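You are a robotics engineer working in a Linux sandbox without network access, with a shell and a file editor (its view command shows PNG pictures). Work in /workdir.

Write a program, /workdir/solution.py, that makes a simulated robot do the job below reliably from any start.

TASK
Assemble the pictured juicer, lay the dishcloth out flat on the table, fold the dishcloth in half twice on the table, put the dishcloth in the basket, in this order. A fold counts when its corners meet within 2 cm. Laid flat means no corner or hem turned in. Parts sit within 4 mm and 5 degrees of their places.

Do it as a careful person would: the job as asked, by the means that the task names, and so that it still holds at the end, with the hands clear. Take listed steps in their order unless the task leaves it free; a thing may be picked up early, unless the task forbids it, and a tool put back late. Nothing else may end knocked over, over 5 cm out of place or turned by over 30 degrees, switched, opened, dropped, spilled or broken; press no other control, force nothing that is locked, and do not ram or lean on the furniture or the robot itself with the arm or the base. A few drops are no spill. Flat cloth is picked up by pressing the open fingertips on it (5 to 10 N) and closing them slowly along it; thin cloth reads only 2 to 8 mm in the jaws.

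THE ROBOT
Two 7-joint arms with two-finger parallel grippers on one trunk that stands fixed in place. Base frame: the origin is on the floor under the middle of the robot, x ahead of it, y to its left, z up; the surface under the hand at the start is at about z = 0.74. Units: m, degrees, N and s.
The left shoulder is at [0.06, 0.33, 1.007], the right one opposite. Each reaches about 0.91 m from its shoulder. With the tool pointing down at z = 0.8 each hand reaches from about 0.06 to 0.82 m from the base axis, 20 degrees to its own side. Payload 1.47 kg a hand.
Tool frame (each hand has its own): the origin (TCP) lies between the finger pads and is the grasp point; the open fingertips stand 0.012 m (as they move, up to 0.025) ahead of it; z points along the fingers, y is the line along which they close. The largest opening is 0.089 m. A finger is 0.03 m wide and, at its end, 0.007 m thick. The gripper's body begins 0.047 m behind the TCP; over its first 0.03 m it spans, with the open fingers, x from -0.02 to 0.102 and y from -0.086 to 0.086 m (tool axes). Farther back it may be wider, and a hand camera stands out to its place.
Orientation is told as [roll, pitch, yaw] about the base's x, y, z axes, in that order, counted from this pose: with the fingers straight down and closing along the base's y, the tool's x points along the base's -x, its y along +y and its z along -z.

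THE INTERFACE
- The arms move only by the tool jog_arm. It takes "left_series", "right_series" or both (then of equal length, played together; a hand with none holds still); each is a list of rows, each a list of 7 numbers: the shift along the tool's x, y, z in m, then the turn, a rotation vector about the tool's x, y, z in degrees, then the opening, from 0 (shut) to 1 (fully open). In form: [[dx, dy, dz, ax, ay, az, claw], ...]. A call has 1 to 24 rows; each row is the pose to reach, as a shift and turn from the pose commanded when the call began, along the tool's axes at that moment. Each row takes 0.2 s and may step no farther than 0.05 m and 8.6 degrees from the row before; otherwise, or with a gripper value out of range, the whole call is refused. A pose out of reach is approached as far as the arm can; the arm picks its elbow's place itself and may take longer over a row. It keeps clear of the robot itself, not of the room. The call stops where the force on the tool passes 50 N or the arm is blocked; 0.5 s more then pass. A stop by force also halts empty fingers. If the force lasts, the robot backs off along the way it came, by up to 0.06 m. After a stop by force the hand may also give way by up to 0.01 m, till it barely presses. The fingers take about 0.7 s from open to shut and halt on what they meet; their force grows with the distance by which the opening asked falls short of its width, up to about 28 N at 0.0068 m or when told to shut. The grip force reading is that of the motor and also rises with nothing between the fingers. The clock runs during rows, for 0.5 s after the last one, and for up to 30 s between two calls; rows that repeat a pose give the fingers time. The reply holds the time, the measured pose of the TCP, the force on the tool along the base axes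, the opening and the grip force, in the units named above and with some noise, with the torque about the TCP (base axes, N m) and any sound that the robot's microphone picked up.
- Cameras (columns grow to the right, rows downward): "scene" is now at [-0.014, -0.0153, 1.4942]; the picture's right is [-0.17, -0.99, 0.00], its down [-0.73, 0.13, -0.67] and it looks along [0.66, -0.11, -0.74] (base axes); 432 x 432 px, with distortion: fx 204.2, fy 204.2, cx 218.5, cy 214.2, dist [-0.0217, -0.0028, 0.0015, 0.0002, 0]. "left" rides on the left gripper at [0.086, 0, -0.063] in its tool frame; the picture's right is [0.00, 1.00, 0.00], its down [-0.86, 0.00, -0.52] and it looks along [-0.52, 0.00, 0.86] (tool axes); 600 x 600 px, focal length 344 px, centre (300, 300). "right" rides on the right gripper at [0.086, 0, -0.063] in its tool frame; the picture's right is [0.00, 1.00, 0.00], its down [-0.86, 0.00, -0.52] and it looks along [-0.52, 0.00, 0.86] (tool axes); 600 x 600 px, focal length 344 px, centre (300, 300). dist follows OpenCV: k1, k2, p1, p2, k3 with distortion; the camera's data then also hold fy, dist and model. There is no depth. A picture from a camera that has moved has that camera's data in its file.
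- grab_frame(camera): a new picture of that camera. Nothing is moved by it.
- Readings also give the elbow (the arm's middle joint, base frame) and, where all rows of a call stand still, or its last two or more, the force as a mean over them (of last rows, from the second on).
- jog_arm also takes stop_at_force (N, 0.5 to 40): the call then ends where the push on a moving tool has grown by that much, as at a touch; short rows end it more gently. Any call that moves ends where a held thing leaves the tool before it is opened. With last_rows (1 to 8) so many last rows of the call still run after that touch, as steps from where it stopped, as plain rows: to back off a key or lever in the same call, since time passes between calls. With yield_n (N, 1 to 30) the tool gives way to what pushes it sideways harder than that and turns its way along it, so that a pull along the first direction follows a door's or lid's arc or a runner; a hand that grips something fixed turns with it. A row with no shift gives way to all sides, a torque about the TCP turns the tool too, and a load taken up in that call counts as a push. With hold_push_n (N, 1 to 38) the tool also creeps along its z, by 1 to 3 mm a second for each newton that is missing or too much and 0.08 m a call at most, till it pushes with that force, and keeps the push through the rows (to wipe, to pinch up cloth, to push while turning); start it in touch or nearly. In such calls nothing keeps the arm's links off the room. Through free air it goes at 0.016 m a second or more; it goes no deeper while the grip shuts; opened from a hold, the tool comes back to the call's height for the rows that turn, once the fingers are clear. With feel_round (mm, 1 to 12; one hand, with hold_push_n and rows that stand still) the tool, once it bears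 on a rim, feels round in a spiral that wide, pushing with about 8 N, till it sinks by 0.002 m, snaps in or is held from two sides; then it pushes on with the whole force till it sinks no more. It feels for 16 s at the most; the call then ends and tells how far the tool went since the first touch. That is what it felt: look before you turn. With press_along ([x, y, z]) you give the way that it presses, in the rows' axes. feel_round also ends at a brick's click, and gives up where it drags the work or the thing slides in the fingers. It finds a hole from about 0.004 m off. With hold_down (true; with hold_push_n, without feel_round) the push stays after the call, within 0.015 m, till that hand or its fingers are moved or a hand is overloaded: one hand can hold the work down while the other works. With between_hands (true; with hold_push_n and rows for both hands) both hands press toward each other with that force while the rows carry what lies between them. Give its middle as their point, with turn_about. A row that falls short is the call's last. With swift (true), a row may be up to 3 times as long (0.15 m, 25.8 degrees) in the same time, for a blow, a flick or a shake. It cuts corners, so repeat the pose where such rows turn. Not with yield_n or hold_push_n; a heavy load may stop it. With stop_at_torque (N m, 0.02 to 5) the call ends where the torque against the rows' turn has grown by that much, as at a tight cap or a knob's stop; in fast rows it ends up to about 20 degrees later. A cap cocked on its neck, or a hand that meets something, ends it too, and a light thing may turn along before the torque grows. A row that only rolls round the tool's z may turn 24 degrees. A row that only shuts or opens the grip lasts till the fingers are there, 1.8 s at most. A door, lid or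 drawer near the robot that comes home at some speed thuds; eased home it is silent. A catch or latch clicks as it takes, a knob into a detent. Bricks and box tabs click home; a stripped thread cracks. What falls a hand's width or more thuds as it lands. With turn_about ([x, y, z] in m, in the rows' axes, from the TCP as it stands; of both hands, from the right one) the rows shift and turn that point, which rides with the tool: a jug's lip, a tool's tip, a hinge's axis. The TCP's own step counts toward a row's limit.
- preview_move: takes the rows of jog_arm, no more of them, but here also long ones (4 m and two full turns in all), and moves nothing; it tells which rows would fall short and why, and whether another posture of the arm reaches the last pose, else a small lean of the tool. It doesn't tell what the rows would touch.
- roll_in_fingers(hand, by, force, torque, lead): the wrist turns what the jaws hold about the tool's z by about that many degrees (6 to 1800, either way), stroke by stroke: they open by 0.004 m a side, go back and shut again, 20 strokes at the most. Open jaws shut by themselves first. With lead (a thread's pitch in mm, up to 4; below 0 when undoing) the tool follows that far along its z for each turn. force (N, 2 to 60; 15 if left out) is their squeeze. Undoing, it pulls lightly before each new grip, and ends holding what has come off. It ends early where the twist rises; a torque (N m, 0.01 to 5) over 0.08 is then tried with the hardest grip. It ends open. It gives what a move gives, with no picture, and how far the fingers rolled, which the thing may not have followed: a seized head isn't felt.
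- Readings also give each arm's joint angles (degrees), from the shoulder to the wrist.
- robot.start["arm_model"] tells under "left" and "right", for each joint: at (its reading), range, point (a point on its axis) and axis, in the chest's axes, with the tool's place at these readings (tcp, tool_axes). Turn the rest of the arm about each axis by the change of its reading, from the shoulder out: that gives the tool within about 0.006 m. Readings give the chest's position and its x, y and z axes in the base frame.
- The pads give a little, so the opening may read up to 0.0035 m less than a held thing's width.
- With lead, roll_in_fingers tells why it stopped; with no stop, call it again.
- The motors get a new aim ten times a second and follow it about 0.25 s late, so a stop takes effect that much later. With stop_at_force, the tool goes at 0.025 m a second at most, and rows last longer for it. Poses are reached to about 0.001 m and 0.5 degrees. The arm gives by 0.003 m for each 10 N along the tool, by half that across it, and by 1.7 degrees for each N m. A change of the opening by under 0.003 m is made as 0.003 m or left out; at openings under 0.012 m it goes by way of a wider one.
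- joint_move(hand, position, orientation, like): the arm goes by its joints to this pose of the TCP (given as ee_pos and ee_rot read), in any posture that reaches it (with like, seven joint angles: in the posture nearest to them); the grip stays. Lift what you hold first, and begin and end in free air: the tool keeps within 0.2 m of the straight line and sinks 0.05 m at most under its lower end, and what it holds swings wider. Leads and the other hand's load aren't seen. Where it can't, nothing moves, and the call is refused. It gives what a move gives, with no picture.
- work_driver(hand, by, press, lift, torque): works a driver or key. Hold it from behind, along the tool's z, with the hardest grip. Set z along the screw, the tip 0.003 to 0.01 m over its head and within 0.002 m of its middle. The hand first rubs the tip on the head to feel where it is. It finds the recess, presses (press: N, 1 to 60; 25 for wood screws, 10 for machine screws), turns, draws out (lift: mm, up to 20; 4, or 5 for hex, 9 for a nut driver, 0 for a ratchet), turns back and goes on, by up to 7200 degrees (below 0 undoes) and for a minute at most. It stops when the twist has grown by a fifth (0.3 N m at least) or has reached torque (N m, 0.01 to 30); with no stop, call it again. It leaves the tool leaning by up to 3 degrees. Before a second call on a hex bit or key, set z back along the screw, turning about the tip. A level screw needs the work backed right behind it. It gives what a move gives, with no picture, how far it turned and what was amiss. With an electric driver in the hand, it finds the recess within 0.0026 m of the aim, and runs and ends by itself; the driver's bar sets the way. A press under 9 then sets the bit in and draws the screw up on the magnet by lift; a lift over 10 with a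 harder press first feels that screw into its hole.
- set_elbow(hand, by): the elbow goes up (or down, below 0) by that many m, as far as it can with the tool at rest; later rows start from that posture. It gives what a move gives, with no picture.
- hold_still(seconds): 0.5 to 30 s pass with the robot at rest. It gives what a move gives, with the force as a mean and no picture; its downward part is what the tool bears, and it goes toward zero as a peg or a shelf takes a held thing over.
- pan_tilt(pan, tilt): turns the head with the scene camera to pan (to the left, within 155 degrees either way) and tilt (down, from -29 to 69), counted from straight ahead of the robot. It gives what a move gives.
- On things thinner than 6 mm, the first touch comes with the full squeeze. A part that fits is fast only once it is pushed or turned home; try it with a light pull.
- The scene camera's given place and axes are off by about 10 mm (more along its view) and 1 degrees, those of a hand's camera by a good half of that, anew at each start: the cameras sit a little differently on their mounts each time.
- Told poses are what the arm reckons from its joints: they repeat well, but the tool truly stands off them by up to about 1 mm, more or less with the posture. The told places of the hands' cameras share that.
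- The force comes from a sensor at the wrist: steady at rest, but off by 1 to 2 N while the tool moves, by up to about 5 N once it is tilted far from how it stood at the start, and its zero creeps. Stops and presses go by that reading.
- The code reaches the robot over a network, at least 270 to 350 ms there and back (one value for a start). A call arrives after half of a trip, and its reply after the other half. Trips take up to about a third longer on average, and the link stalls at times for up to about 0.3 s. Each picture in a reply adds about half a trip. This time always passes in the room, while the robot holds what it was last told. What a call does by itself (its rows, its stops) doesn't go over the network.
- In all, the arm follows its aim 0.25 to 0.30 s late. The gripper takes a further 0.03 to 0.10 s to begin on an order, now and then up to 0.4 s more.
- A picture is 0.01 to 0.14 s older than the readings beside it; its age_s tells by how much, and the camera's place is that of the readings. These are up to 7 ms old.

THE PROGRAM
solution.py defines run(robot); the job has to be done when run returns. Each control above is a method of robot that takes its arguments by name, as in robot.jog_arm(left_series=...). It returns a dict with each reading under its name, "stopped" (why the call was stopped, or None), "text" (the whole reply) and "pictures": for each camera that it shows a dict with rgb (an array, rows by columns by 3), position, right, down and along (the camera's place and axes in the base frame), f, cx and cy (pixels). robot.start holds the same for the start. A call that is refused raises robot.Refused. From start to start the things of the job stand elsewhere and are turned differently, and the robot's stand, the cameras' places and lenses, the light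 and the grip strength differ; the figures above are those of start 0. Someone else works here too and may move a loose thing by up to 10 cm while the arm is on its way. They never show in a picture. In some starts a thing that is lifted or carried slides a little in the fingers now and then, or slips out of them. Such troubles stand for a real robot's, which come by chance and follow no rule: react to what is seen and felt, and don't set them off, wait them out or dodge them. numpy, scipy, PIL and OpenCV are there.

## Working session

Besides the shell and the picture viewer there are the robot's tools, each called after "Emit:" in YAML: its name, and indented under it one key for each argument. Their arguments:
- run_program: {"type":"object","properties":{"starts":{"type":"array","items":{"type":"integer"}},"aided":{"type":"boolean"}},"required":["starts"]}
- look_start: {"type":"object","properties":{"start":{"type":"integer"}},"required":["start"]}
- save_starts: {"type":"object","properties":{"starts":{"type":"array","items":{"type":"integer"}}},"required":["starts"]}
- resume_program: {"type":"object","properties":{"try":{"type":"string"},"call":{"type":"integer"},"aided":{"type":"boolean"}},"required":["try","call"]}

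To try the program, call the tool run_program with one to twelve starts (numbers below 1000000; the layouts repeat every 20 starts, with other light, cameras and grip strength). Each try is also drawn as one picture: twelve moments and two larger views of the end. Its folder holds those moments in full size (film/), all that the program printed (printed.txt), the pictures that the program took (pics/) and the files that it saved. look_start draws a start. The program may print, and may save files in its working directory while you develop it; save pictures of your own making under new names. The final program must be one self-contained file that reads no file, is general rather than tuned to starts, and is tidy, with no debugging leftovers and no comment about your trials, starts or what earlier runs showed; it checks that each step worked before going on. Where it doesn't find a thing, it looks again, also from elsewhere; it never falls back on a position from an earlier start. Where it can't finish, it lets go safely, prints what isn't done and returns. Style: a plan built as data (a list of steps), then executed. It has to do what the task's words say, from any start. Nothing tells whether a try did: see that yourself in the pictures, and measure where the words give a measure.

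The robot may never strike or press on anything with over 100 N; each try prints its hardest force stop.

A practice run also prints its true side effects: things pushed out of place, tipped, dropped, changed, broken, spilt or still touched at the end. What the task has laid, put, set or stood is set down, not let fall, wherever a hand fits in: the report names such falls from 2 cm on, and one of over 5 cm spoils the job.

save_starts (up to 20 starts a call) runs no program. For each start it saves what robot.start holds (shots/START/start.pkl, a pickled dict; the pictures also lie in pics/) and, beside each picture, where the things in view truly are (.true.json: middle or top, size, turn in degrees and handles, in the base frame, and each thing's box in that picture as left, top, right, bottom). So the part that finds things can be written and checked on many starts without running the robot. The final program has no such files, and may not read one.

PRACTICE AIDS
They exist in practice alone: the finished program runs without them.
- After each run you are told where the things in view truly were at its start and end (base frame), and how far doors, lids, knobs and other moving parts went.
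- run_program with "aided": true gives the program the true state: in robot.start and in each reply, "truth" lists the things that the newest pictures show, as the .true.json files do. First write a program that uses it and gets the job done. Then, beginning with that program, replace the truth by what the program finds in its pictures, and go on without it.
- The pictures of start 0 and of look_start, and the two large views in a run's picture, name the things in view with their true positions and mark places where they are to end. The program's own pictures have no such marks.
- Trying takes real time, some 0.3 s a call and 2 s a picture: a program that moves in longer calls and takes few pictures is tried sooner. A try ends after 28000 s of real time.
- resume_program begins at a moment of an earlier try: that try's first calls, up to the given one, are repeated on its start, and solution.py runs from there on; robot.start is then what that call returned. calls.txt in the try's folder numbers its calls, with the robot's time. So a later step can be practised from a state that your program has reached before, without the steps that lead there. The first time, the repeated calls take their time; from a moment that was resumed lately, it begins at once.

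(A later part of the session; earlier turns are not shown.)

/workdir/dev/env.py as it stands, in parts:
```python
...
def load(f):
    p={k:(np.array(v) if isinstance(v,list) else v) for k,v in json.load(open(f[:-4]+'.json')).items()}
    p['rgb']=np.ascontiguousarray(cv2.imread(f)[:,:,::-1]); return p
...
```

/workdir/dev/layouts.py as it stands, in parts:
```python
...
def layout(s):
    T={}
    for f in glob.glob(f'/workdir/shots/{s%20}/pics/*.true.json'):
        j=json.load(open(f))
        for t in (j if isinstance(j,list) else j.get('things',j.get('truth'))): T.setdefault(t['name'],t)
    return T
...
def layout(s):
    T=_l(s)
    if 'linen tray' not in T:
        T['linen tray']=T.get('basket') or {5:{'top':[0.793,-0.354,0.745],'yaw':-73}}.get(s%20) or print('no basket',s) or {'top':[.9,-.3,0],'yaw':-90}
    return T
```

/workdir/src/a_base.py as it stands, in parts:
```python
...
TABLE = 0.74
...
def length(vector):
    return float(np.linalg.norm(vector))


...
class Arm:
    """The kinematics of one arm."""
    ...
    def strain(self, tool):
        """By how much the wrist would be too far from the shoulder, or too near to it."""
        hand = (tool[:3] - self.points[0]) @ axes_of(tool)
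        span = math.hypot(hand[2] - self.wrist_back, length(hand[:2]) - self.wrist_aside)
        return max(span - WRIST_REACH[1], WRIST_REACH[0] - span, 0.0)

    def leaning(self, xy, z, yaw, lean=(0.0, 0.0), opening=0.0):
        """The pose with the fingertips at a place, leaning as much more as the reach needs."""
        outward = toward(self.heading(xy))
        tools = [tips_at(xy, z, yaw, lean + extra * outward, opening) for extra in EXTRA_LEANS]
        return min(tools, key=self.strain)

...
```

```bash
cd /workdir && cat src/d_outline.py && cat dev/hook.py dev/build.sh dev/x2.py dev/env.py dev/layouts.py
```

```text
# ---------------------------------------------------------------- finding the cloth and the basket

CLOTH_SIZE = (0.38, 0.3)
BASKET_SIZE = np.array([0.264, 0.214])
BASKET_RIM = TABLE + 0.04
SPACING = 0.002


@dataclass(frozen=True)
class Corner:
    """A vertex of an outline, the ways that its sides run, and how true a corner it looks."""
    place: np.ndarray
    onward: np.ndarray
    backward: np.ndarray
    quality: float


class Outline:
    """The cloth's outline on the table, counter-clockwise, as all the views agree on it."""

    def __init__(self, views, centre, half=0.42, step=0.001):
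        grid = Map(centre, half, step)
        reds = np.array([grid.of(view, view.colours["red"], TABLE + 0.002) for view in views])
        shown = np.array([grid.of(view, view.unhidden, TABLE + 0.002) for view in views]) > 0.9
        anywhere = (reds * shown).max(0)
        everywhere = np.where(shown, reds, 1).min(0) * shown.any(0)
        mask = (cv2.GaussianBlur(everywhere, (0, 0), 1.0) > 0.5).astype(np.uint8)
        contours = cv2.findContours(mask, cv2.RETR_EXTERNAL, cv2.CHAIN_APPROX_NONE)[0]
        contour = max(contours, key=cv2.contourArea, default=np.zeros((1, 1, 2), np.int32))
        self.area = cv2.contourArea(contour) * step ** 2
        if self.area < 0.003:
            raise Trouble("the dishcloth is not to be seen")
        cells = contour[:, 0, ::-1]
        self.whole = bool(cv2.erode(shown.any(0).astype(np.uint8), np.ones((7, 7)))[tuple(cells.T)].all())
        parallax = cv2.distanceTransform((anywhere > 0.5).astype(np.uint8), cv2.DIST_L2, 3)
        points = np.c_[grid.origin + step * cells, step * parallax[tuple(cells.T)]]
        points = gaussian_filter1d(points, 1.5, axis=0, mode="wrap")
        run = np.r_[0, np.cumsum(np.linalg.norm(np.diff(points[:, :2], axis=0), axis=1))]
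        even = np.column_stack([np.interp(np.arange(0, run[-1], SPACING), run, column) for column in points.T])
        self.points, self.raised = even[:, :2], even[:, 2]
        (x, y), sides, angle = cv2.minAreaRect(self.points.astype(np.float32))
        self.centre, self.size = np.array([x, y]), sorted(sides, reverse=True)
        self.lengthwise = toward(angle + 90 * (sides[1] > sides[0]))

    def corner(self, index):
        """Fit a corner to the outline on both sides of one of its points."""
        lines, bend, raised = [], 0.0, 0.0
        for sense in (1, -1):
            side = (index + sense * np.arange(3, 19)) % len(self.points)
            middle = self.points[side].mean(0)
            _, spread, axes = np.linalg.svd(self.points[side] - middle)
            lines.append((middle, axes[0] * np.sign(axes[0] @ (middle - self.points[index]))))
            bend, raised = bend + spread[1] / 4, raised + self.raised[side].mean() / 2
        (first, onward), (second, backward) = lines
        skew = wrap(bearing(backward) - bearing(onward) - 90)
        place = first + onward * np.linalg.lstsq(np.c_[onward, -backward], second - first)[0][0]
        blunt = np.linalg.norm(self.points - place, axis=1).min()
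        flaws = (skew / 20, bend / 0.002, blunt / 0.006, raised / 0.007)
        return Corner(place if blunt < 0.005 else self.points[index], onward, backward,
                      1 / (1 + sum(flaw ** 2 for flaw in flaws)))

    @cached_property
    def corners(self):
        """The chief vertices of the outline's hull, counter-clockwise."""
        hull = sorted(cv2.convexHull(self.points.astype(np.float32), returnPoints=False).ravel())
        while len(hull) > 3:
            here = self.points[hull]
            before, after = np.roll(here, 1, 0) - here, np.roll(here, -1, 0) - here
            heights = (abs(before[:, 0] * after[:, 1] - before[:, 1] * after[:, 0])
                       / np.linalg.norm(after - before, axis=1))
            if heights.min() > 0.012:
                break
            del hull[np.argmin(heights)]
        return [max((self.corner((index + shift) % len(self.points)) for shift in range(-8, 9, 2)),
                    key=lambda corner: corner.quality) for index in hull]


@dataclass(frozen=True)
class Basket:
    centre: np.ndarray
    yaw: float

    def distance(self, xy):
        """How far points lie outside the rim; below zero, inside it."""
        local = (xy - self.centre) @ np.column_stack([toward(self.yaw), toward(self.yaw + 90)])
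        beyond = abs(local) - BASKET_SIZE / 2 + 0.02
        return np.linalg.norm(np.maximum(beyond, 0), axis=-1) + np.minimum(beyond.max(-1), 0) - 0.02


def blend(grid, views, images, z):
    """The mean of what the views show on a grid."""
    shown = [grid.of(view, view.unhidden, z) > 0.99 for view in views]
    shown = [cv2.erode(each.astype(np.float32), np.ones((5, 5)))[..., None] for each in shown]
    return sum(each * np.atleast_3d(image) for each, image in zip(shown, images)) / (sum(shown) + 0.3)


def find_basket(views, centre, half, step=0.003):
    """The basket, by the edges of its rim and its golden colour."""
    grid, patch = Map(centre, np.add(half, 0.18), step), Map((0, 0), 0.18, step)
    edges = blend(grid, views, [edge_field(grid.of(view, view.light, BASKET_RIM), 0.04) for view in views],
                  BASKET_RIM)
    wicker = blend(grid, views, [grid.of(view, view.colours["wicker"], BASKET_RIM) for view in views],
                   BASKET_RIM)[..., 0]
    found = []
    for yaw in range(-180, 0, 3):
        distance = Basket(np.zeros(2), yaw).distance(patch.xy).astype(np.float32)
        angle = 2 * np.arctan2(*np.gradient(distance))
        rim, inside, around = (zone.astype(np.float32) / zone.sum() for zone in (
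            abs(distance + 0.004) < 0.006, abs(distance + 0.02) < 0.015, abs(distance - 0.025) < 0.01))
        score = (cv2.filter2D(edges[..., 0], -1, rim * np.cos(angle))
                 + cv2.filter2D(edges[..., 1], -1, rim * np.sin(angle))
                 + cv2.filter2D(wicker, -1, 0.5 * (inside - around)))
        found.append((float(score.max()), Basket(grid.peak(score), yaw)))
    score, basket = max(found, key=lambda each: each[0])
    log("basket", score, basket)
    if score < 0.3:
        raise Trouble("the basket is not to be seen")
    return basket


def table_edge(views):
    """Where along x the bright top begins."""
    grid = Map((0.3, -0.25), (0.18, 0.3), 0.002)
    steps = [np.gradient(grid.of(view, view.light[..., 0].copy(), TABLE), axis=0) for view in views]
    return float(grid.xy[np.argmax(np.clip(blend(grid, views, steps, TABLE), -0.3, 0.3).sum((1, 2))), 0, 0])


# ---- practice-only logging ----
import pickle, time, traceback, sys
np.set_printoptions(precision=4, suppress=True, linewidth=200)
LOG = open("log.txt", "w", buffering=1)
NAMES={'stand':'juicer stand','cup':'juice cup','strainer':'pip strainer','sieve':'pulp sieve','lime cone':'lime cone','lemon cone':'lemon cone','dome':'dust dome','grip':'dome grip'}
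def log(*a): print(' '.join(map(str,a)).replace('np.float64','').replace('array','').replace('Sighting',''), file=LOG)
class Spy:
    def __init__(s, robot):
        s._r = robot; s.start = robot.start; s.Refused = robot.Refused; s.n = 0; s.truth = {}; s.t = 0; s.hist=[]; s.t0=time.time(); s.note(robot.start)
    def note(s, r):
        for t in r.get('truth') or []: s.truth[t['name']] = t
        if r.get('truth'): s.hist.append((s.n, r['truth'], {k:v for k,v in r.items() if k.endswith(('ee_pos','ee_rot','width','time_s'))}))
    def __getattr__(s, name):
        f = getattr(s._r, name)
        def call(**kw):
            try: r = f(**kw)
            except s.Refused as e:
                s.n += 1; log(f'  #{s.n} {name} REFUSED', e); raise
            s.n += 1; s.note(r); s.t = r.get('time_s', s.t)
            if name == 'grab_frame': log(f'  #{s.n} pic', kw['camera']); return r
            hs = [h for h in HANDS if h + '_series' in kw or kw.get('hand') == h] or ['left']
            o = {k: v for k, v in kw.items() if k not in ('left_series', 'right_series', 'position', 'orientation', 'like', 'hand')}
            extra = [l for l in r['text'].split('\n') if not l.startswith(('left_', 'right_', 'time_s', 'chest', 'head', 'truth')) and l.strip() and 'all rows' not in l.lower() and 'joints allow' not in l]
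            log(f'  #{s.n} {s.t} {name[:5]}', len(kw.get(hs[0] + '_series', [])), o or '', *[f"{h[0]} {r[h+'_ee_pos']} {r[h+'_ee_rot']} F{r.get(h+'_mean force', r[h+'_wrist_force'])} w{r[h+'_grip_width']}" for h in hs], 'STOP ' + r['stopped'].split('; the commanded')[0].replace('the force on the tool changed by as much as was asked','force') if r['stopped'] else '', ' | '.join(l for l in extra if not (r['stopped'] and l[:15] in r['stopped']))[:300], {k:v for k,v in r.items() if k not in s.start and k not in ('truth','stopped','text') and 'mean' not in k and 'allow' not in k and 'stopped' not in k and k!='heard'} or '')
            return r
        return call
    def foot(s, part):
        t = s.truth.get(NAMES[part.name])
        if not t: return None
        c = np.array([*t['centre'][:2], t['foot_top_z'][0]])
        if part.name == 'cup': c[:2] -= 0.018 * toward(t['yaw'])
        return c, t['tilt'], t['yaw']
def run(robot):
    global SPY
    SPY = Spy(robot)
    try: experiment(SPY)
    except Exception:
        log(traceback.format_exc()); print(traceback.format_exc().strip().split('\n')[-1][:200])
    finally:
        pickle.dump(SPY.hist, open('truth.pkl', 'wb'))
        if BODIES: pickle.dump(BODIES[0].cameras, open('cameras.pkl', 'wb'))
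        log('wall', round(time.time() - SPY.t0), 'sim', SPY.t)
BODIES = []
_init = Body.__init__
def _init2(self, robot): _init(self, robot); BODIES.append(self)
Body.__init__ = _init2
#!/bin/bash
# build.sh [experiment file]: with a file, a practice build; without, the final program
cd /workdir
if [ -n "$1" ]; then cat src/*.py dev/hook.py "$1" > solution.py; else cat src/*.py | grep -v '^ *log(' > solution.py; fi
python3 -m py_compile solution.py && rm -rf __pycache__
def experiment(robot):
    b = Body(robot); J = Juicer(b)
    J.search(); J.true_up()
    if int(robot.start['right_ee_pos'][0] * 1e4) % 2 == 5: pass
    rng = np.random.default_rng(int(J.seen[STAND].foot[0] * 1e4))
    orig = J.seat_of; tried = set()
    def seat_of(f):
        s = orig(f)
        if f not in tried and INJECT:
            tried.add(f); e = INJECT * toward(rng.uniform(0, 360)); log('inject', e); s = replace(s, foot=s.foot + np.r_[e, 0])
        return s
    J.seat_of = seat_of
    for f in FITTINGS: J.fit(f)
    b.park('left')
    log('FINAL', [(p.name, robot.foot(p)) for p in PARTS])
INJECT = 0
import glob, json, os, pickle, sys, time
for _f in sorted(glob.glob('/workdir/src/*.py')): exec(compile(open(_f).read(),_f,'exec'))
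def log(*a): pass
class SPY:
    foot=staticmethod(lambda p:None)
np.set_printoptions(precision=4,suppress=True,linewidth=170)
def load(f):
    p={k:(np.array(v) if isinstance(v,list) else v) for k,v in json.load(open(f[:-4]+'.json')).items()}
    p['rgb']=np.ascontiguousarray(cv2.imread(f)[:,:,::-1]); return p
def files(d,h): return [f for f in sorted(glob.glob(d+f'/pics/*_{h}.png'),key=lambda s:int(os.path.basename(s).split('_')[0])) if not os.path.basename(f).startswith('000_')]
def camera(d,h,n=5):
    if os.path.exists(d+'/cameras.pkl'):
        c=pickle.load(open(d+'/cameras.pkl','rb'))
        if h in c: return c[h]
    c=f'/workdir/dev/cache/{os.path.basename(d)}_{h}.pkl'
    if not os.path.exists(c):
        pics=[load(f) for f in files(d,h)[:n]]; pickle.dump((fit_mount(pics),colour_cast(pics)),open(c,'wb'))
    return pickle.load(open(c,'rb'))
def views(d,h):
    c=camera(d,h); return [View(load(f),*c) for f in files(d,h)]
def sheet(ims,out='/workdir/v/m.png',cols=4,size=None):
    ims=[np.ascontiguousarray(i if i.ndim==3 else np.dstack([i]*3)).astype(np.uint8) for i in ims]
    if size: ims=[cv2.resize(i,(size,int(size*i.shape[0]/i.shape[1])),interpolation=cv2.INTER_AREA if size<i.shape[1] else cv2.INTER_CUBIC) for i in ims]
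    H=max(i.shape[0] for i in ims); W=max(i.shape[1] for i in ims)
    ims=[np.pad(i,((0,H-i.shape[0]),(0,W-i.shape[1]),(0,0))) for i in ims]
    cols=min(cols,len(ims))
    while len(ims)%cols: ims.append(ims[0]*0)
    cv2.imwrite(out,np.vstack([np.hstack(ims[i:i+cols]) for i in range(0,len(ims),cols)])[:,:,::-1])
NAMES={'stand':'juicer stand','cup':'juice cup','strainer':'pip strainer','sieve':'pulp sieve','lime':'lime cone','lemon':'lemon cone','dome':'dust dome','grip':'dome grip'}
def true_foot(t):
    c=np.array([*t['centre'][:2],t['foot_top_z'][0]])
    if t['name']=='juice cup': c[:2]-=0.018*toward(t['yaw'])
    return c

def truth0(d):
    T={}
    for n,tr,*_ in pickle.load(open(d+'/truth.pkl','rb')):
        for t in tr: T.setdefault(t['name'],t)
    return T
KEY={p:NAMES[p.name.split()[0]] for p in PARTS}
if os.path.exists('/workdir/v/m.png'): os.remove('/workdir/v/m.png')
def draw_outline(O,view,half=0.25,step=0.0012,truth=None,centre=None):
    g=Map(O.centre if centre is None else centre,half,step); im=np.clip(g.of(view,view.rgb,0.742)[::-1,::-1]*1.25,0,255).astype(np.uint8).copy()
    P=lambda p:tuple(int(round(v)) for v in (g.xy.shape[0]-1-(np.array(p[:2])-g.origin)/g.step)[::-1])
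    for p,r in zip(O.points,O.raised): cv2.circle(im,P(p),0,(255,255,0) if r<0.004 else (0,0,255),-1)
    for c in O.corners:
        cv2.line(im,P(c.place),P(c.place+.03*c.onward),(0,255,0),1); cv2.line(im,P(c.place),P(c.place+.03*c.backward),(255,255,255),1); cv2.putText(im,'%.2f'%c.quality,P(c.place),0,.5,(0,0,0),2)
    for i,c in enumerate(truth or []): cv2.circle(im,P(c),3,(0,255,255),1)
    return im
import json,glob,numpy as np,pickle
def layout(s):
    T={}
    for f in glob.glob(f'/workdir/shots/{s%20}/pics/*.true.json'):
        j=json.load(open(f))
        for t in (j if isinstance(j,list) else j.get('things',j.get('truth'))): T.setdefault(t['name'],t)
    return T
_l=layout
def layout(s):
    T=_l(s)
    if 'linen tray' not in T:
        T['linen tray']=T.get('basket') or {5:{'top':[0.793,-0.354,0.745],'yaw':-73}}.get(s%20) or print('no basket',s) or {'top':[.9,-.3,0],'yaw':-90}
    return T
```

```bash
cd /workdir && ls runs/ && ls runs/005_start9 runs/005_start9/film runs/005_start9/pics && cat runs/005_start9/calls.txt | cut -c1-150 | head -60; python3 - <<'E'
import json,glob
for f in sorted(glob.glob('/workdir/shots/9/pics/*.true.json')):
    j=json.load(open(f))
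    for t in (j if isinstance(j,list) else j.get('things',j.get('truth'))):
        if t['name'] in('dishcloth','linen tray','basket'): print(f,t)
E
```

```text
002_start2
003_start0
004_start9
005_start9
006_start9
007_start0
007_start14
007_start16
007_start3
007_start5
007_start7
008_start3
009_start3
010_start3
011_start20
011_start21
011_start22
011_start24
011_start26
011_start28
011_start29
011_start31
011_start34
011_start36
012_start21
012_start29
012_start31
013_start21
013_start29
013_start31
014_start21
014_start24
014_start25
014_start26
014_start27
014_start28
014_start29
014_start30
014_start34
014_start38
runs/005_start9:
calls.txt
film
film.png
pics
printed.txt
solution.py

runs/005_start9/film:
00_0s.png
01_6s.png
02_22s.png
03_32s.png
04_37s.png
05_38s.png
06_45s.png
07_50s.png
08_54s.png
09_61s.png
10_67s.png
11_67s.png

runs/005_start9/pics:
000_left.json
000_left.png
000_right.json
000_right.png
000_scene.json
000_scene.png
004_right.json
004_right.png
006_right.json
006_right.png
010_right.json
010_right.png
017_left.json
017_left.png
020_scene.json
020_scene.png
021_left.json
021_left.png
022_right.json
022_right.png
024_scene.json
024_scene.png
026_scene.json
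026_scene.png
028_scene.json
028_scene.png
030_scene.json
030_scene.png
031_left.json
031_left.png
032_right.json
032_right.png
038_right.json
038_right.png
040_scene.json
040_scene.png
1 4.0 s joint_move
2 6.1 s joint_move
3 6.5 s grab_frame
4 8.5 s jog_arm
5 8.9 s grab_frame
6 10.7 s jog_arm
7 17.1 s jog_arm
8 17.5 s grab_frame
9 19.1 s jog_arm
10 20.9 s jog_arm
11 22.5 s jog_arm
12 32.0 s jog_arm
13 32.4 s grab_frame
14 37.1 s jog_arm
15 37.5 s grab_frame
16 38.1 s grab_frame
17 38.6 s grab_frame
18 40.5 s jog_arm
19 40.9 s grab_frame
20 44.3 s jog_arm
21 44.7 s grab_frame
22 49.4 s jog_arm
23 49.9 s grab_frame
24 53.4 s jog_arm
25 53.8 s grab_frame
26 54.3 s grab_frame
27 54.8 s grab_frame
28 57.0 s jog_arm
29 60.7 s jog_arm
30 63.2 s jog_arm
31 65.5 s jog_arm
32 65.9 s grab_frame
33 66.5 s grab_frame
/workdir/shots/9/pics/000_left.true.json {'name': 'dishcloth', 'centre': [0.376, -0.181, 0.755], 'corners': [[0.231, -0.187, 0.756], [0.451, -0.309, 0.741], [0.511, -0.165, 0.754], [0.333, -0.008, 0.741]], 'top_z': 0.796, 'own_corners': [[0.505, -0.173, 0.741], [0.451, -0.309, 0.741], [0.264, -0.155, 0.741], [0.333, -0.008, 0.741]], 'lies_open': 0.42}
/workdir/shots/9/pics/000_left.true.json {'name': 'linen tray', 'top': [0.695, -0.234, 0.745], 'size': [0.254, 0.204], 'yaw': -62.0}
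/workdir/shots/9/pics/000_left.true.json {'name': 'basket', 'centre': [0.695, -0.234, 0.76], 'size': [0.264, 0.214, 0.04], 'yaw': -62.0, 'tilt': 0, 'foot_top_z': [0.74, 0.78], 'box': [0, 360, 42, 432]}
/workdir/shots/9/pics/000_right.true.json {'name': 'dishcloth', 'centre': [0.376, -0.181, 0.755], 'corners': [[0.231, -0.187, 0.756], [0.451, -0.309, 0.741], [0.511, -0.165, 0.754], [0.333, -0.008, 0.741]], 'top_z': 0.796, 'own_corners': [[0.505, -0.173, 0.741], [0.451, -0.309, 0.741], [0.264, -0.155, 0.741], [0.333, -0.008, 0.741]], 'lies_open': 0.42, 'box': [0, 0, 267, 189]}
/workdir/shots/9/pics/000_right.true.json {'name': 'linen tray', 'top': [0.695, -0.234, 0.745], 'size': [0.254, 0.204], 'yaw': -62.0}
/workdir/shots/9/pics/000_right.true.json {'name': 'basket', 'centre': [0.695, -0.234, 0.76], 'size': [0.264, 0.214, 0.04], 'yaw': -62.0, 'tilt': 0, 'foot_top_z': [0.74, 0.78], 'box': [0, 220, 266, 436]}
/workdir/shots/9/pics/000_scene.true.json {'name': 'dishcloth', 'centre': [0.376, -0.181, 0.755], 'corners': [[0.231, -0.187, 0.756], [0.451, -0.309, 0.741], [0.511, -0.165, 0.754], [0.333, -0.008, 0.741]], 'top_z': 0.796, 'own_corners': [[0.505, -0.173, 0.741], [0.451, -0.309, 0.741], [0.264, -0.155, 0.741], [0.333, -0.008, 0.741]], 'lies_open': 0.42, 'box': [223, 211, 290, 272]}
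/workdir/shots/9/pics/000_scene.true.json {'name': 'linen tray', 'top': [0.695, -0.234, 0.745], 'size': [0.254, 0.204], 'yaw': -62.0}
/workdir/shots/9/pics/000_scene.true.json {'name': 'basket', 'centre': [0.695, -0.234, 0.76], 'size': [0.264, 0.214, 0.04], 'yaw': -62.0, 'tilt': 0, 'foot_top_z': [0.74, 0.78], 'box': [235, 158, 302, 207]}
```

View /workdir/start0/pics/000_scene.png

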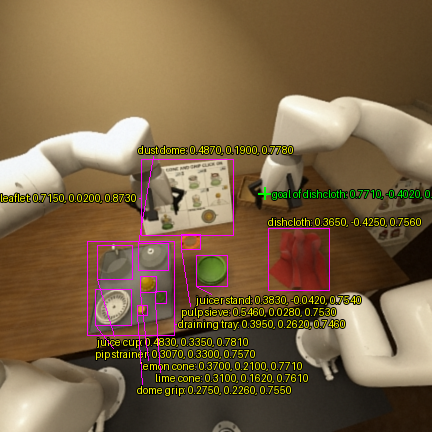

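View /workdir/runs/005_start9/film.png

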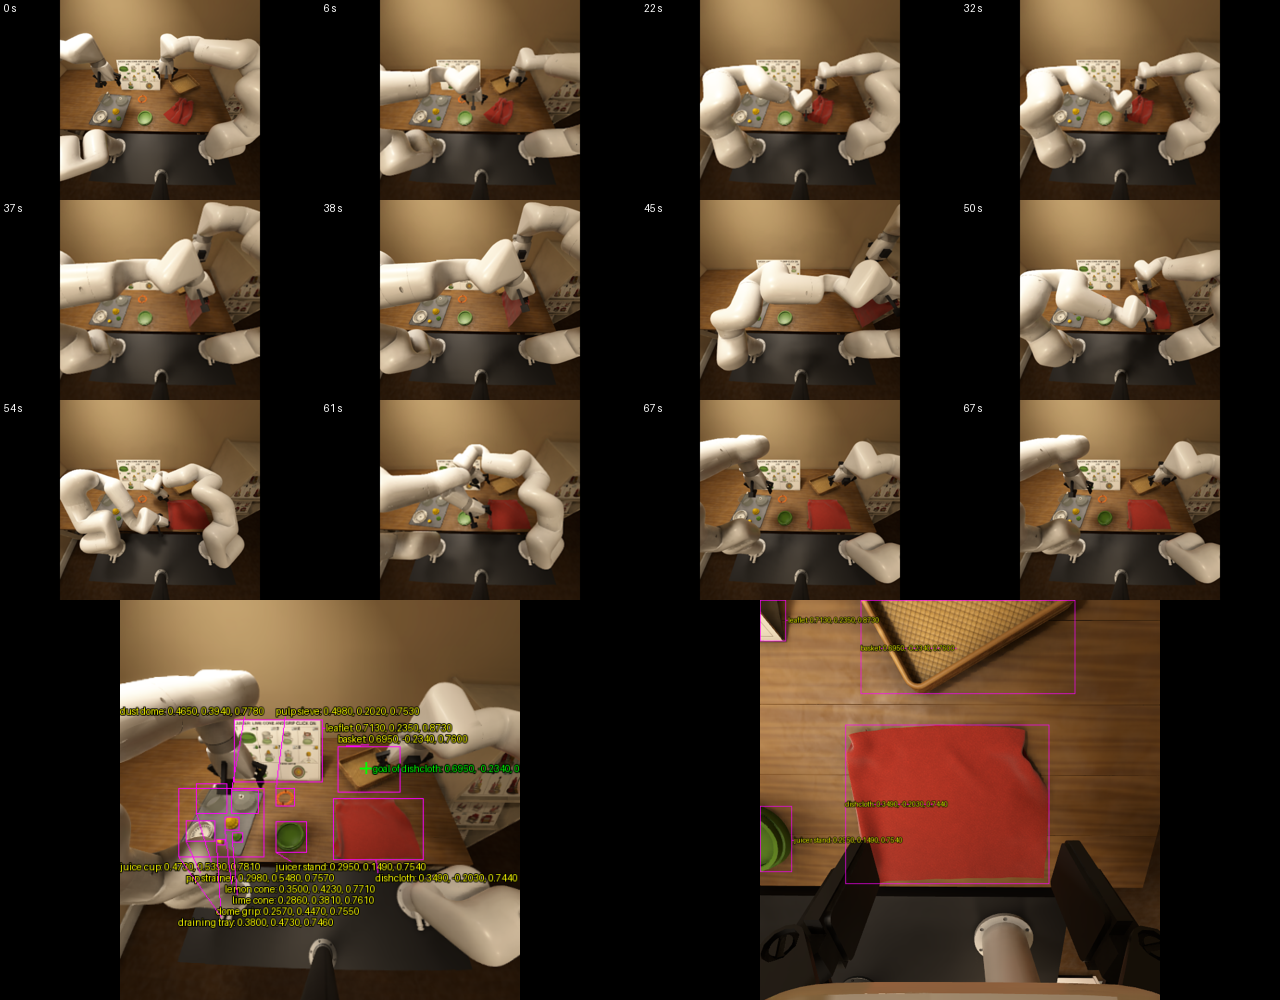

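```bash
cd /workdir && tail -60 runs/005_start9/solution.py; cut -c1-260 runs/005_start9/printed.txt | head -60
```

```text
            p0,Ra,c0=cur[h]; p=np.array(tgt[h][0],float)
            ways[h]+=[(p0+(p-p0)*i/n,Ra@Rot.from_rotvec(rv[h]*i/n).as_matrix(),tgt[h][2]) for i in range(1,n+1)]
            cur[h]=(p,tgt[h][1],tgt[h][2])
    for h in hands: ways[h]+=[ways[h][-1]]*hold
    return b.play(ways,**kw)
def jm(b,h,p,R,rel=None):
    k=Kin(b.r.start,h); sh=k.pt[0]; hd=math.degrees(math.atan2(p[1]-sh[1],p[0]-sh[0]))
    s=-1 if h=='left' else 1
    yaw=math.degrees(math.atan2(R[1,1],R[0,1]))-90
    j7=(-s*(yaw-hd))%360-180
    q,e=k.ik(np.array(p,float),R,np.radians([s*hd,10,0,110,0,60,np.clip(j7,-165,165)]),pref=np.zeros(7))
    b.last=b.r.joint_move(hand=h,position=[float(v) for v in p],orientation=[float(v) for v in to_rpy(R)],like=[float(v) for v in np.degrees(q)])
    b.cmd[h]=(np.array(p,float),R)
    print('jm',h,np.round(np.degrees(q)),round(e,4),b.last[h+'_joint angles'],b.last[h+'_ee_pos'],b.last['time_s'],b.last['stopped'])
def pinch(b,h,xy,R,w=0.4,F=7,n=10):
    b.move(h,[xy[0],xy[1],0.775],R,claw=w,hold=1)
    p,R=b.cmd[h]
    b.play({h:[(p,R,w)]*6+[(p,R,c) for c in np.linspace(w,0,n)]+[(p,R,0)]*2},hold_push_n=F); show(b,h,'pinched')
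def tilt(R,d,deg):
    """lean the tool so that the fingers point toward horizontal direction d"""
    d=np.array([d[0],d[1],0.]); d/=np.linalg.norm(d)
    return Rot.from_rotvec(np.cross([0,0,-1],d)*math.radians(deg)).as_matrix()@R
def run(robot):
    b=Bot(robot)
    T=truth(robot.start)
    C=np.array(T['dishcloth']['own_corners'])
    t0=time.time()
    jm(b,'right',[0.5,-0.25,0.95],rpy(0,0,180))
    jm(b,'left',[0.33,0.05,0.95],rpy(0,0,0))
    b.pic('right')
    pr=C[0]+[-0.015,-0.012,0]
    pl=C[3]+[0,-0.02,0]
    b.move('right',[pr[0],pr[1],0.83],rpy(0,0,180),claw=0.4); b.pic('right')
    pinch(b,'right',pr,rpy(0,0,180)); b.pic('right')
    b.move('right',[0.53,-0.16,0.82],tilt(rpy(0,0,180),[-1,0],10)); cloth(b.last)
    b.move('left',[pl[0],pl[1],0.83],rpy(0,0,0),claw=0.4)
    pinch(b,'left',pl,rpy(0,0,0)); b.pic('left')
    RL=rpy(0,0,0); RR=rpy(0,0,180)
    multi(b,[{'left':([0.3,-0.08,0.85],RL),'right':([0.52,-0.12,0.85],RR)},
             {'left':([0.24,-0.2,1.14],tilt(RL,[0,-1],35)),'right':([0.48,-0.2,1.14],RR)}],hold=3); show(b,'left'); show(b,'right'); cloth(b.last)
    b.pic('scene');b.pic('left');b.pic('right')
    for d in (0.26,0.27,0.28):
        multi(b,[{'right':([0.24+d,-0.2,1.14],RR)}],hold=3); show(b,'left'); show(b,'right'); cloth(b.last)
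        if abs(b.last['right_wrist_force'][0])>2: break
    d-=0.01
    b.pic('scene')
    multi(b,[{'left':([0.23,-0.42,1.15],tilt(RL,[0,-1],55)),'right':([0.23+d,-0.42,1.15],RR)}],hold=3); show(b,'left'); show(b,'right'); cloth(b.last)
    b.pic('scene')
    multi(b,[{'left':([0.23,-0.38,1.08],tilt(RL,[0,-1],55)),'right':([0.23+d,-0.38,1.08],RR)},
             {'left':([0.23,-0.2,0.9],tilt(RL,[0,-1],35)),'right':([0.23+d,-0.2,0.9],tilt(RR,[0,-1],20))}],step=0.02); show(b,'left'); show(b,'right'); cloth(b.last)
    b.pic('scene')
    multi(b,[{'left':([0.23,-0.08,0.79],tilt(RL,[0,-1],35)),'right':([0.23+d,-0.08,0.79],tilt(RR,[0,-1],35))},
             {'left':([0.23,-0.04,0.772],tilt(RL,[0,-1],35)),'right':([0.23+d,-0.04,0.772],tilt(RR,[0,-1],35))}],step=0.02); show(b,'left'); show(b,'right'); cloth(b.last)
    b.pic('scene');b.pic('left');b.pic('right')
    multi(b,[{h:(*b.cmd[h],0.3) for h in ('left','right')}],hold=3); cloth(b.last)
    multi(b,[{h:(b.cmd[h][0]+[0,0.03,0.04],b.cmd[h][1]) for h in ('left','right')},{h:(b.cmd[h][0]+[0,0.03,0.2],b.cmd[h][1],1) for h in ('left','right')}]); cloth(b.last)
    b.move('left',[0.35,0.25,1.05],rpy(0,0,0))
    b.move('right',[0.42,-0.24,1.05],rpy(0,15,180)); b.pic('right'); b.pic('scene')
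    print(truth(b.last)['dishcloth'])
    print('wall',time.time()-t0)
jm right [ 10.  -3.   0. 123.  -0.  60.  10.] 0.0 [3.4, -3.2, 6.8, 123.5, 0.3, 59.6, 10.0] [0.5, -0.2503, 0.9497] 4.0 None
jm left [  46.  -14.    0.  135.   -0.   60. -134.] 0.0 [46.1, -14.2, 0.1, 134.7, -0.1, 59.6, -133.8] [0.33, 0.0498, 0.95] 6.1 None
pinched right t 17.1 [0.4914, -0.1847, 0.7691] [-0.1, 0.4, 179.8] F [0.2, -0.6, 6.1] w 0.0015 26.1 None []
 cloth [[0.545, -0.149, 0.765], [0.444, -0.312, 0.742], [0.265, -0.157, 0.741], [0.321, -0.007, 0.741]] 0.47 0.806
pinched left t 32.0 [0.3346, -0.0296, 0.7659] [-0.3, -0.1, 0.0] F [1.1, 0.2, 6.3] w 0.0025 12.6 None []
 left t 37.1 [0.2391, -0.2005, 1.1347] [-34.6, -0.1, 0.1] F [0.4, 0.5, -0.2] w 0.0025 12.3 None []
 right t 37.1 [0.4811, -0.1999, 1.137] [-0.1, -0.5, -179.8] F [-0.9, 0.0, 0.0] w 0.0015 26.4 None []
 cloth [[0.498, -0.179, 1.086], [0.488, -0.224, 0.781], [0.202, -0.22, 0.774], [0.227, -0.212, 1.105]] 0.09 1.126
 left t 40.5 [0.2441, -0.1989, 1.1353] [-34.6, -0.4, 0.7] F [5.8, 1.0, -0.1] w 0.0025 13.1 None []
 right t 40.5 [0.4999, -0.1998, 1.136] [-0.1, -0.9, -179.6] F [-6.0, -0.1, 0.1] w 0.0015 26.0 None []
 cloth [[0.507, -0.166, 1.098], [0.506, -0.207, 0.785], [0.219, -0.219, 0.779], [0.232, -0.21, 1.106]] 0.1 1.126
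 left t 44.3 [0.2309, -0.4201, 1.144] [-54.7, -0.1, 0.4] F [2.5, 0.8, -0.3] w 0.0025 12.7 None []
 right t 44.3 [0.4816, -0.4199, 1.1466] [-0.1, -0.7, -179.8] F [-2.6, -0.2, 0.2] w 0.0015 25.8 None []
 cloth [[0.49, -0.392, 1.098], [0.48, -0.405, 0.795], [0.194, -0.417, 0.797], [0.219, -0.441, 1.12]] 0.1 1.141
 left t 49.4 [0.2289, -0.1989, 0.8951] [-35.0, 0.0, 0.3] F [1.6, 0.3, 0.3] w 0.0025 13.1 None []
 right t 49.4 [0.4793, -0.1997, 0.8967] [19.9, -0.3, -179.9] F [-1.5, 0.1, -0.1] w 0.0015 26.3 None []
 cloth [[0.489, -0.188, 0.844], [0.476, -0.394, 0.741], [0.206, -0.388, 0.743], [0.217, -0.211, 0.866]] 0.54 0.886
 left t 53.4 [0.2285, -0.0383, 0.7682] [-34.6, 0.0, 0.3] F [1.5, 0.3, 0.2] w 0.0025 12.6 None []
 right t 53.4 [0.478, -0.0403, 0.7686] [35.3, -0.6, -179.9] F [-1.7, 0.2, 0.8] w 0.0015 25.8 None []
 cloth [[0.486, -0.067, 0.741], [0.478, -0.332, 0.741], [0.209, -0.402, 0.743], [0.218, -0.054, 0.741]] 0.83 0.771
 cloth [[0.49, -0.08, 0.741], [0.478, -0.332, 0.741], [0.209, -0.402, 0.743], [0.219, -0.046, 0.741]] 0.82 0.77
 cloth [[0.49, -0.08, 0.741], [0.478, -0.332, 0.741], [0.209, -0.402, 0.743], [0.221, -0.04, 0.741]] 0.83 0.77
{'name': 'dishcloth', 'centre': [0.349, -0.203, 0.744], 'corners': [[0.205, -0.05, 0.759], [0.209, -0.402, 0.743], [0.488, -0.339, 0.754], [0.478, -0.06, 0.75]], 'top_z': 0.77, 'own_corners': [[0.49, -0.08, 0.741], [0.478, -0.332, 0.741], [0.209, -0.402, 0.743
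wall 163.29272413253784
```

```bash
cd /workdir && cat > dev/t1.py <<'E'
exec(open('dev/env.py').read()); exec(open('dev/layouts.py').read())
for s in range(20):
    T=layout(s); st=pickle.load(open(f'shots/{s}/start.pkl','rb')); A=Arm(st,'left')
    tb=[t for n,t in T.items() if 'table' in n or 'counter' in n or 'top' in n]
    tx=(tb[0].get('top') or tb[0].get('centre')) if tb else None
    xe=tx[0]-0.39
    sd=T['juicer stand']['centre']; b=T['linen tray']; c=np.array(T['dishcloth']['own_corners'])
    ymin=None
    for y in np.arange(-0.2,-0.7,-0.01):
        t=A.leaning((xe+0.03,y),TABLE+0.37,180)
        if A.strain(t)>0: break
        ymin=y; ln=length(t[3:5])
    print(s,'xe %.3f'%xe,'yend %.2f'%(tx[1]-0.96),'stand',np.round(sd[:2],2),'basket',np.round(b['top'][:2],2),b['yaw'],'ymin %.2f lean %d'%(ymin,ln),'room %.2f'%(sd[1]-0.1-ymin),'c3',c[3,:2],'%.2f'%length(c[3,:2]-A.points[0,:2]),'c0',c[0,:2],'%.2f'%length(c[0]-c[3]))
E
python3 dev/t1.py
```

```text
0 xe 0.195 yend -0.79 stand [ 0.38 -0.04] basket [ 0.77 -0.4 ] -116.0 ymin -0.54 lean 60 room 0.40 c3 [ 0.329 -0.265] 0.65 c0 [ 0.492 -0.39 ] 0.21
no basket 1
1 xe 0.345 yend -0.65 stand [0.46 0.15] basket [ 0.9 -0.3] -90 ymin -0.50 lean 63 room 0.55 c3 [ 0.464 -0.093] 0.58 c0 [ 0.676 -0.249] 0.26
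2 xe 0.295 yend -0.69 stand [0.43 0.05] basket [ 0.74 -0.3 ] -81.0 ymin -0.52 lean 63 room 0.47 c3 [ 0.417 -0.104] 0.56 c0 [ 0.623 -0.24 ] 0.25
3 xe 0.295 yend -0.74 stand [0.43 0.  ] basket [ 0.8  -0.35] -98.0 ymin -0.52 lean 63 room 0.42 c3 [ 0.382 -0.164] 0.59 c0 [ 0.603 -0.265] 0.24
4 xe 0.245 yend -0.65 stand [0.41 0.13] basket [ 0.76 -0.3 ] -77.0 ymin -0.53 lean 60 room 0.56 c3 [ 0.327 -0.099] 0.51 c0 [ 0.542 -0.156] 0.22
5 xe 0.195 yend -0.74 stand [0.33 0.01] basket [ 0.79 -0.35] -73.0 ymin -0.54 lean 60 room 0.45 c3 [ 0.355 -0.192] 0.60 c0 [ 0.5   -0.371] 0.23
6 xe 0.295 yend -0.79 stand [ 0.44 -0.04] basket [ 0.85 -0.39] -72.0 ymin -0.52 lean 63 room 0.38 c3 [ 0.396 -0.295] 0.71 c0 [ 0.592 -0.414] 0.23
7 xe 0.195 yend -0.79 stand [ 0.31 -0.03] basket [ 0.7  -0.41] -78.0 ymin -0.54 lean 60 room 0.41 c3 [ 0.318 -0.287] 0.67 c0 [ 0.54  -0.395] 0.25
8 xe 0.195 yend -0.69 stand [0.39 0.05] basket [ 0.66 -0.34] -109.0 ymin -0.54 lean 59 room 0.49 c3 [ 0.302 -0.087] 0.48 c0 [ 0.523 -0.241] 0.27
9 xe 0.195 yend -0.59 stand [0.3  0.15] basket [ 0.7  -0.23] -62.0 ymin -0.54 lean 59 room 0.59 c3 [ 0.333 -0.008] 0.43 c0 [ 0.505 -0.173] 0.24
10 xe 0.195 yend -0.65 stand [0.32 0.14] basket [ 0.77 -0.28] -102.0 ymin -0.54 lean 60 room 0.58 c3 [ 0.334 -0.073] 0.49 c0 [ 0.558 -0.217] 0.27
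11 xe 0.195 yend -0.79 stand [ 0.31 -0.04] basket [ 0.71 -0.41] -86.0 ymin -0.54 lean 60 room 0.40 c3 [ 0.269 -0.26 ] 0.63 c0 [ 0.493 -0.309] 0.23
12 xe 0.245 yend -0.79 stand [ 0.34 -0.  ] basket [ 0.82 -0.4 ] -94.0 ymin -0.53 lean 60 room 0.43 c3 [ 0.391 -0.206] 0.63 c0 [ 0.549 -0.38 ] 0.24
13 xe 0.245 yend -0.59 stand [0.34 0.19] basket [ 0.78 -0.22] -116.0 ymin -0.53 lean 59 room 0.62 c3 [0.354 0.04 ] 0.41 c0 [ 0.557 -0.08 ] 0.24
14 xe 0.295 yend -0.79 stand [ 0.41 -0.02] basket [ 0.87 -0.41] -61.0 ymin -0.52 lean 63 room 0.40 c3 [ 0.437 -0.276] 0.71 c0 [ 0.62 -0.45] 0.25
15 xe 0.295 yend -0.65 stand [0.44 0.12] basket [ 0.88 -0.25] -74.0 ymin -0.52 lean 63 room 0.55 c3 [ 0.439 -0.12 ] 0.59 c0 [ 0.625 -0.249] 0.23
16 xe 0.345 yend -0.65 stand [0.49 0.15] basket [ 0.84 -0.24] -81.0 ymin -0.50 lean 63 room 0.55 c3 [ 0.462 -0.117] 0.60 c0 [ 0.666 -0.261] 0.25
17 xe 0.245 yend -0.65 stand [0.38 0.12] basket [ 0.81 -0.25] -94.0 ymin -0.53 lean 60 room 0.56 c3 [ 0.337 -0.144] 0.55 c0 [ 0.568 -0.22 ] 0.24
18 xe 0.195 yend -0.74 stand [0.34 0.03] basket [ 0.79 -0.35] -82.0 ymin -0.54 lean 60 room 0.47 c3 [ 0.315 -0.13 ] 0.53 c0 [ 0.512 -0.281] 0.25
19 xe 0.245 yend -0.69 stand [0.41 0.08] basket [ 0.68 -0.26] -93.0 ymin -0.53 lean 59 room 0.51 c3 [ 0.359 -0.2  ] 0.61 c0 [ 0.573 -0.275] 0.23
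```

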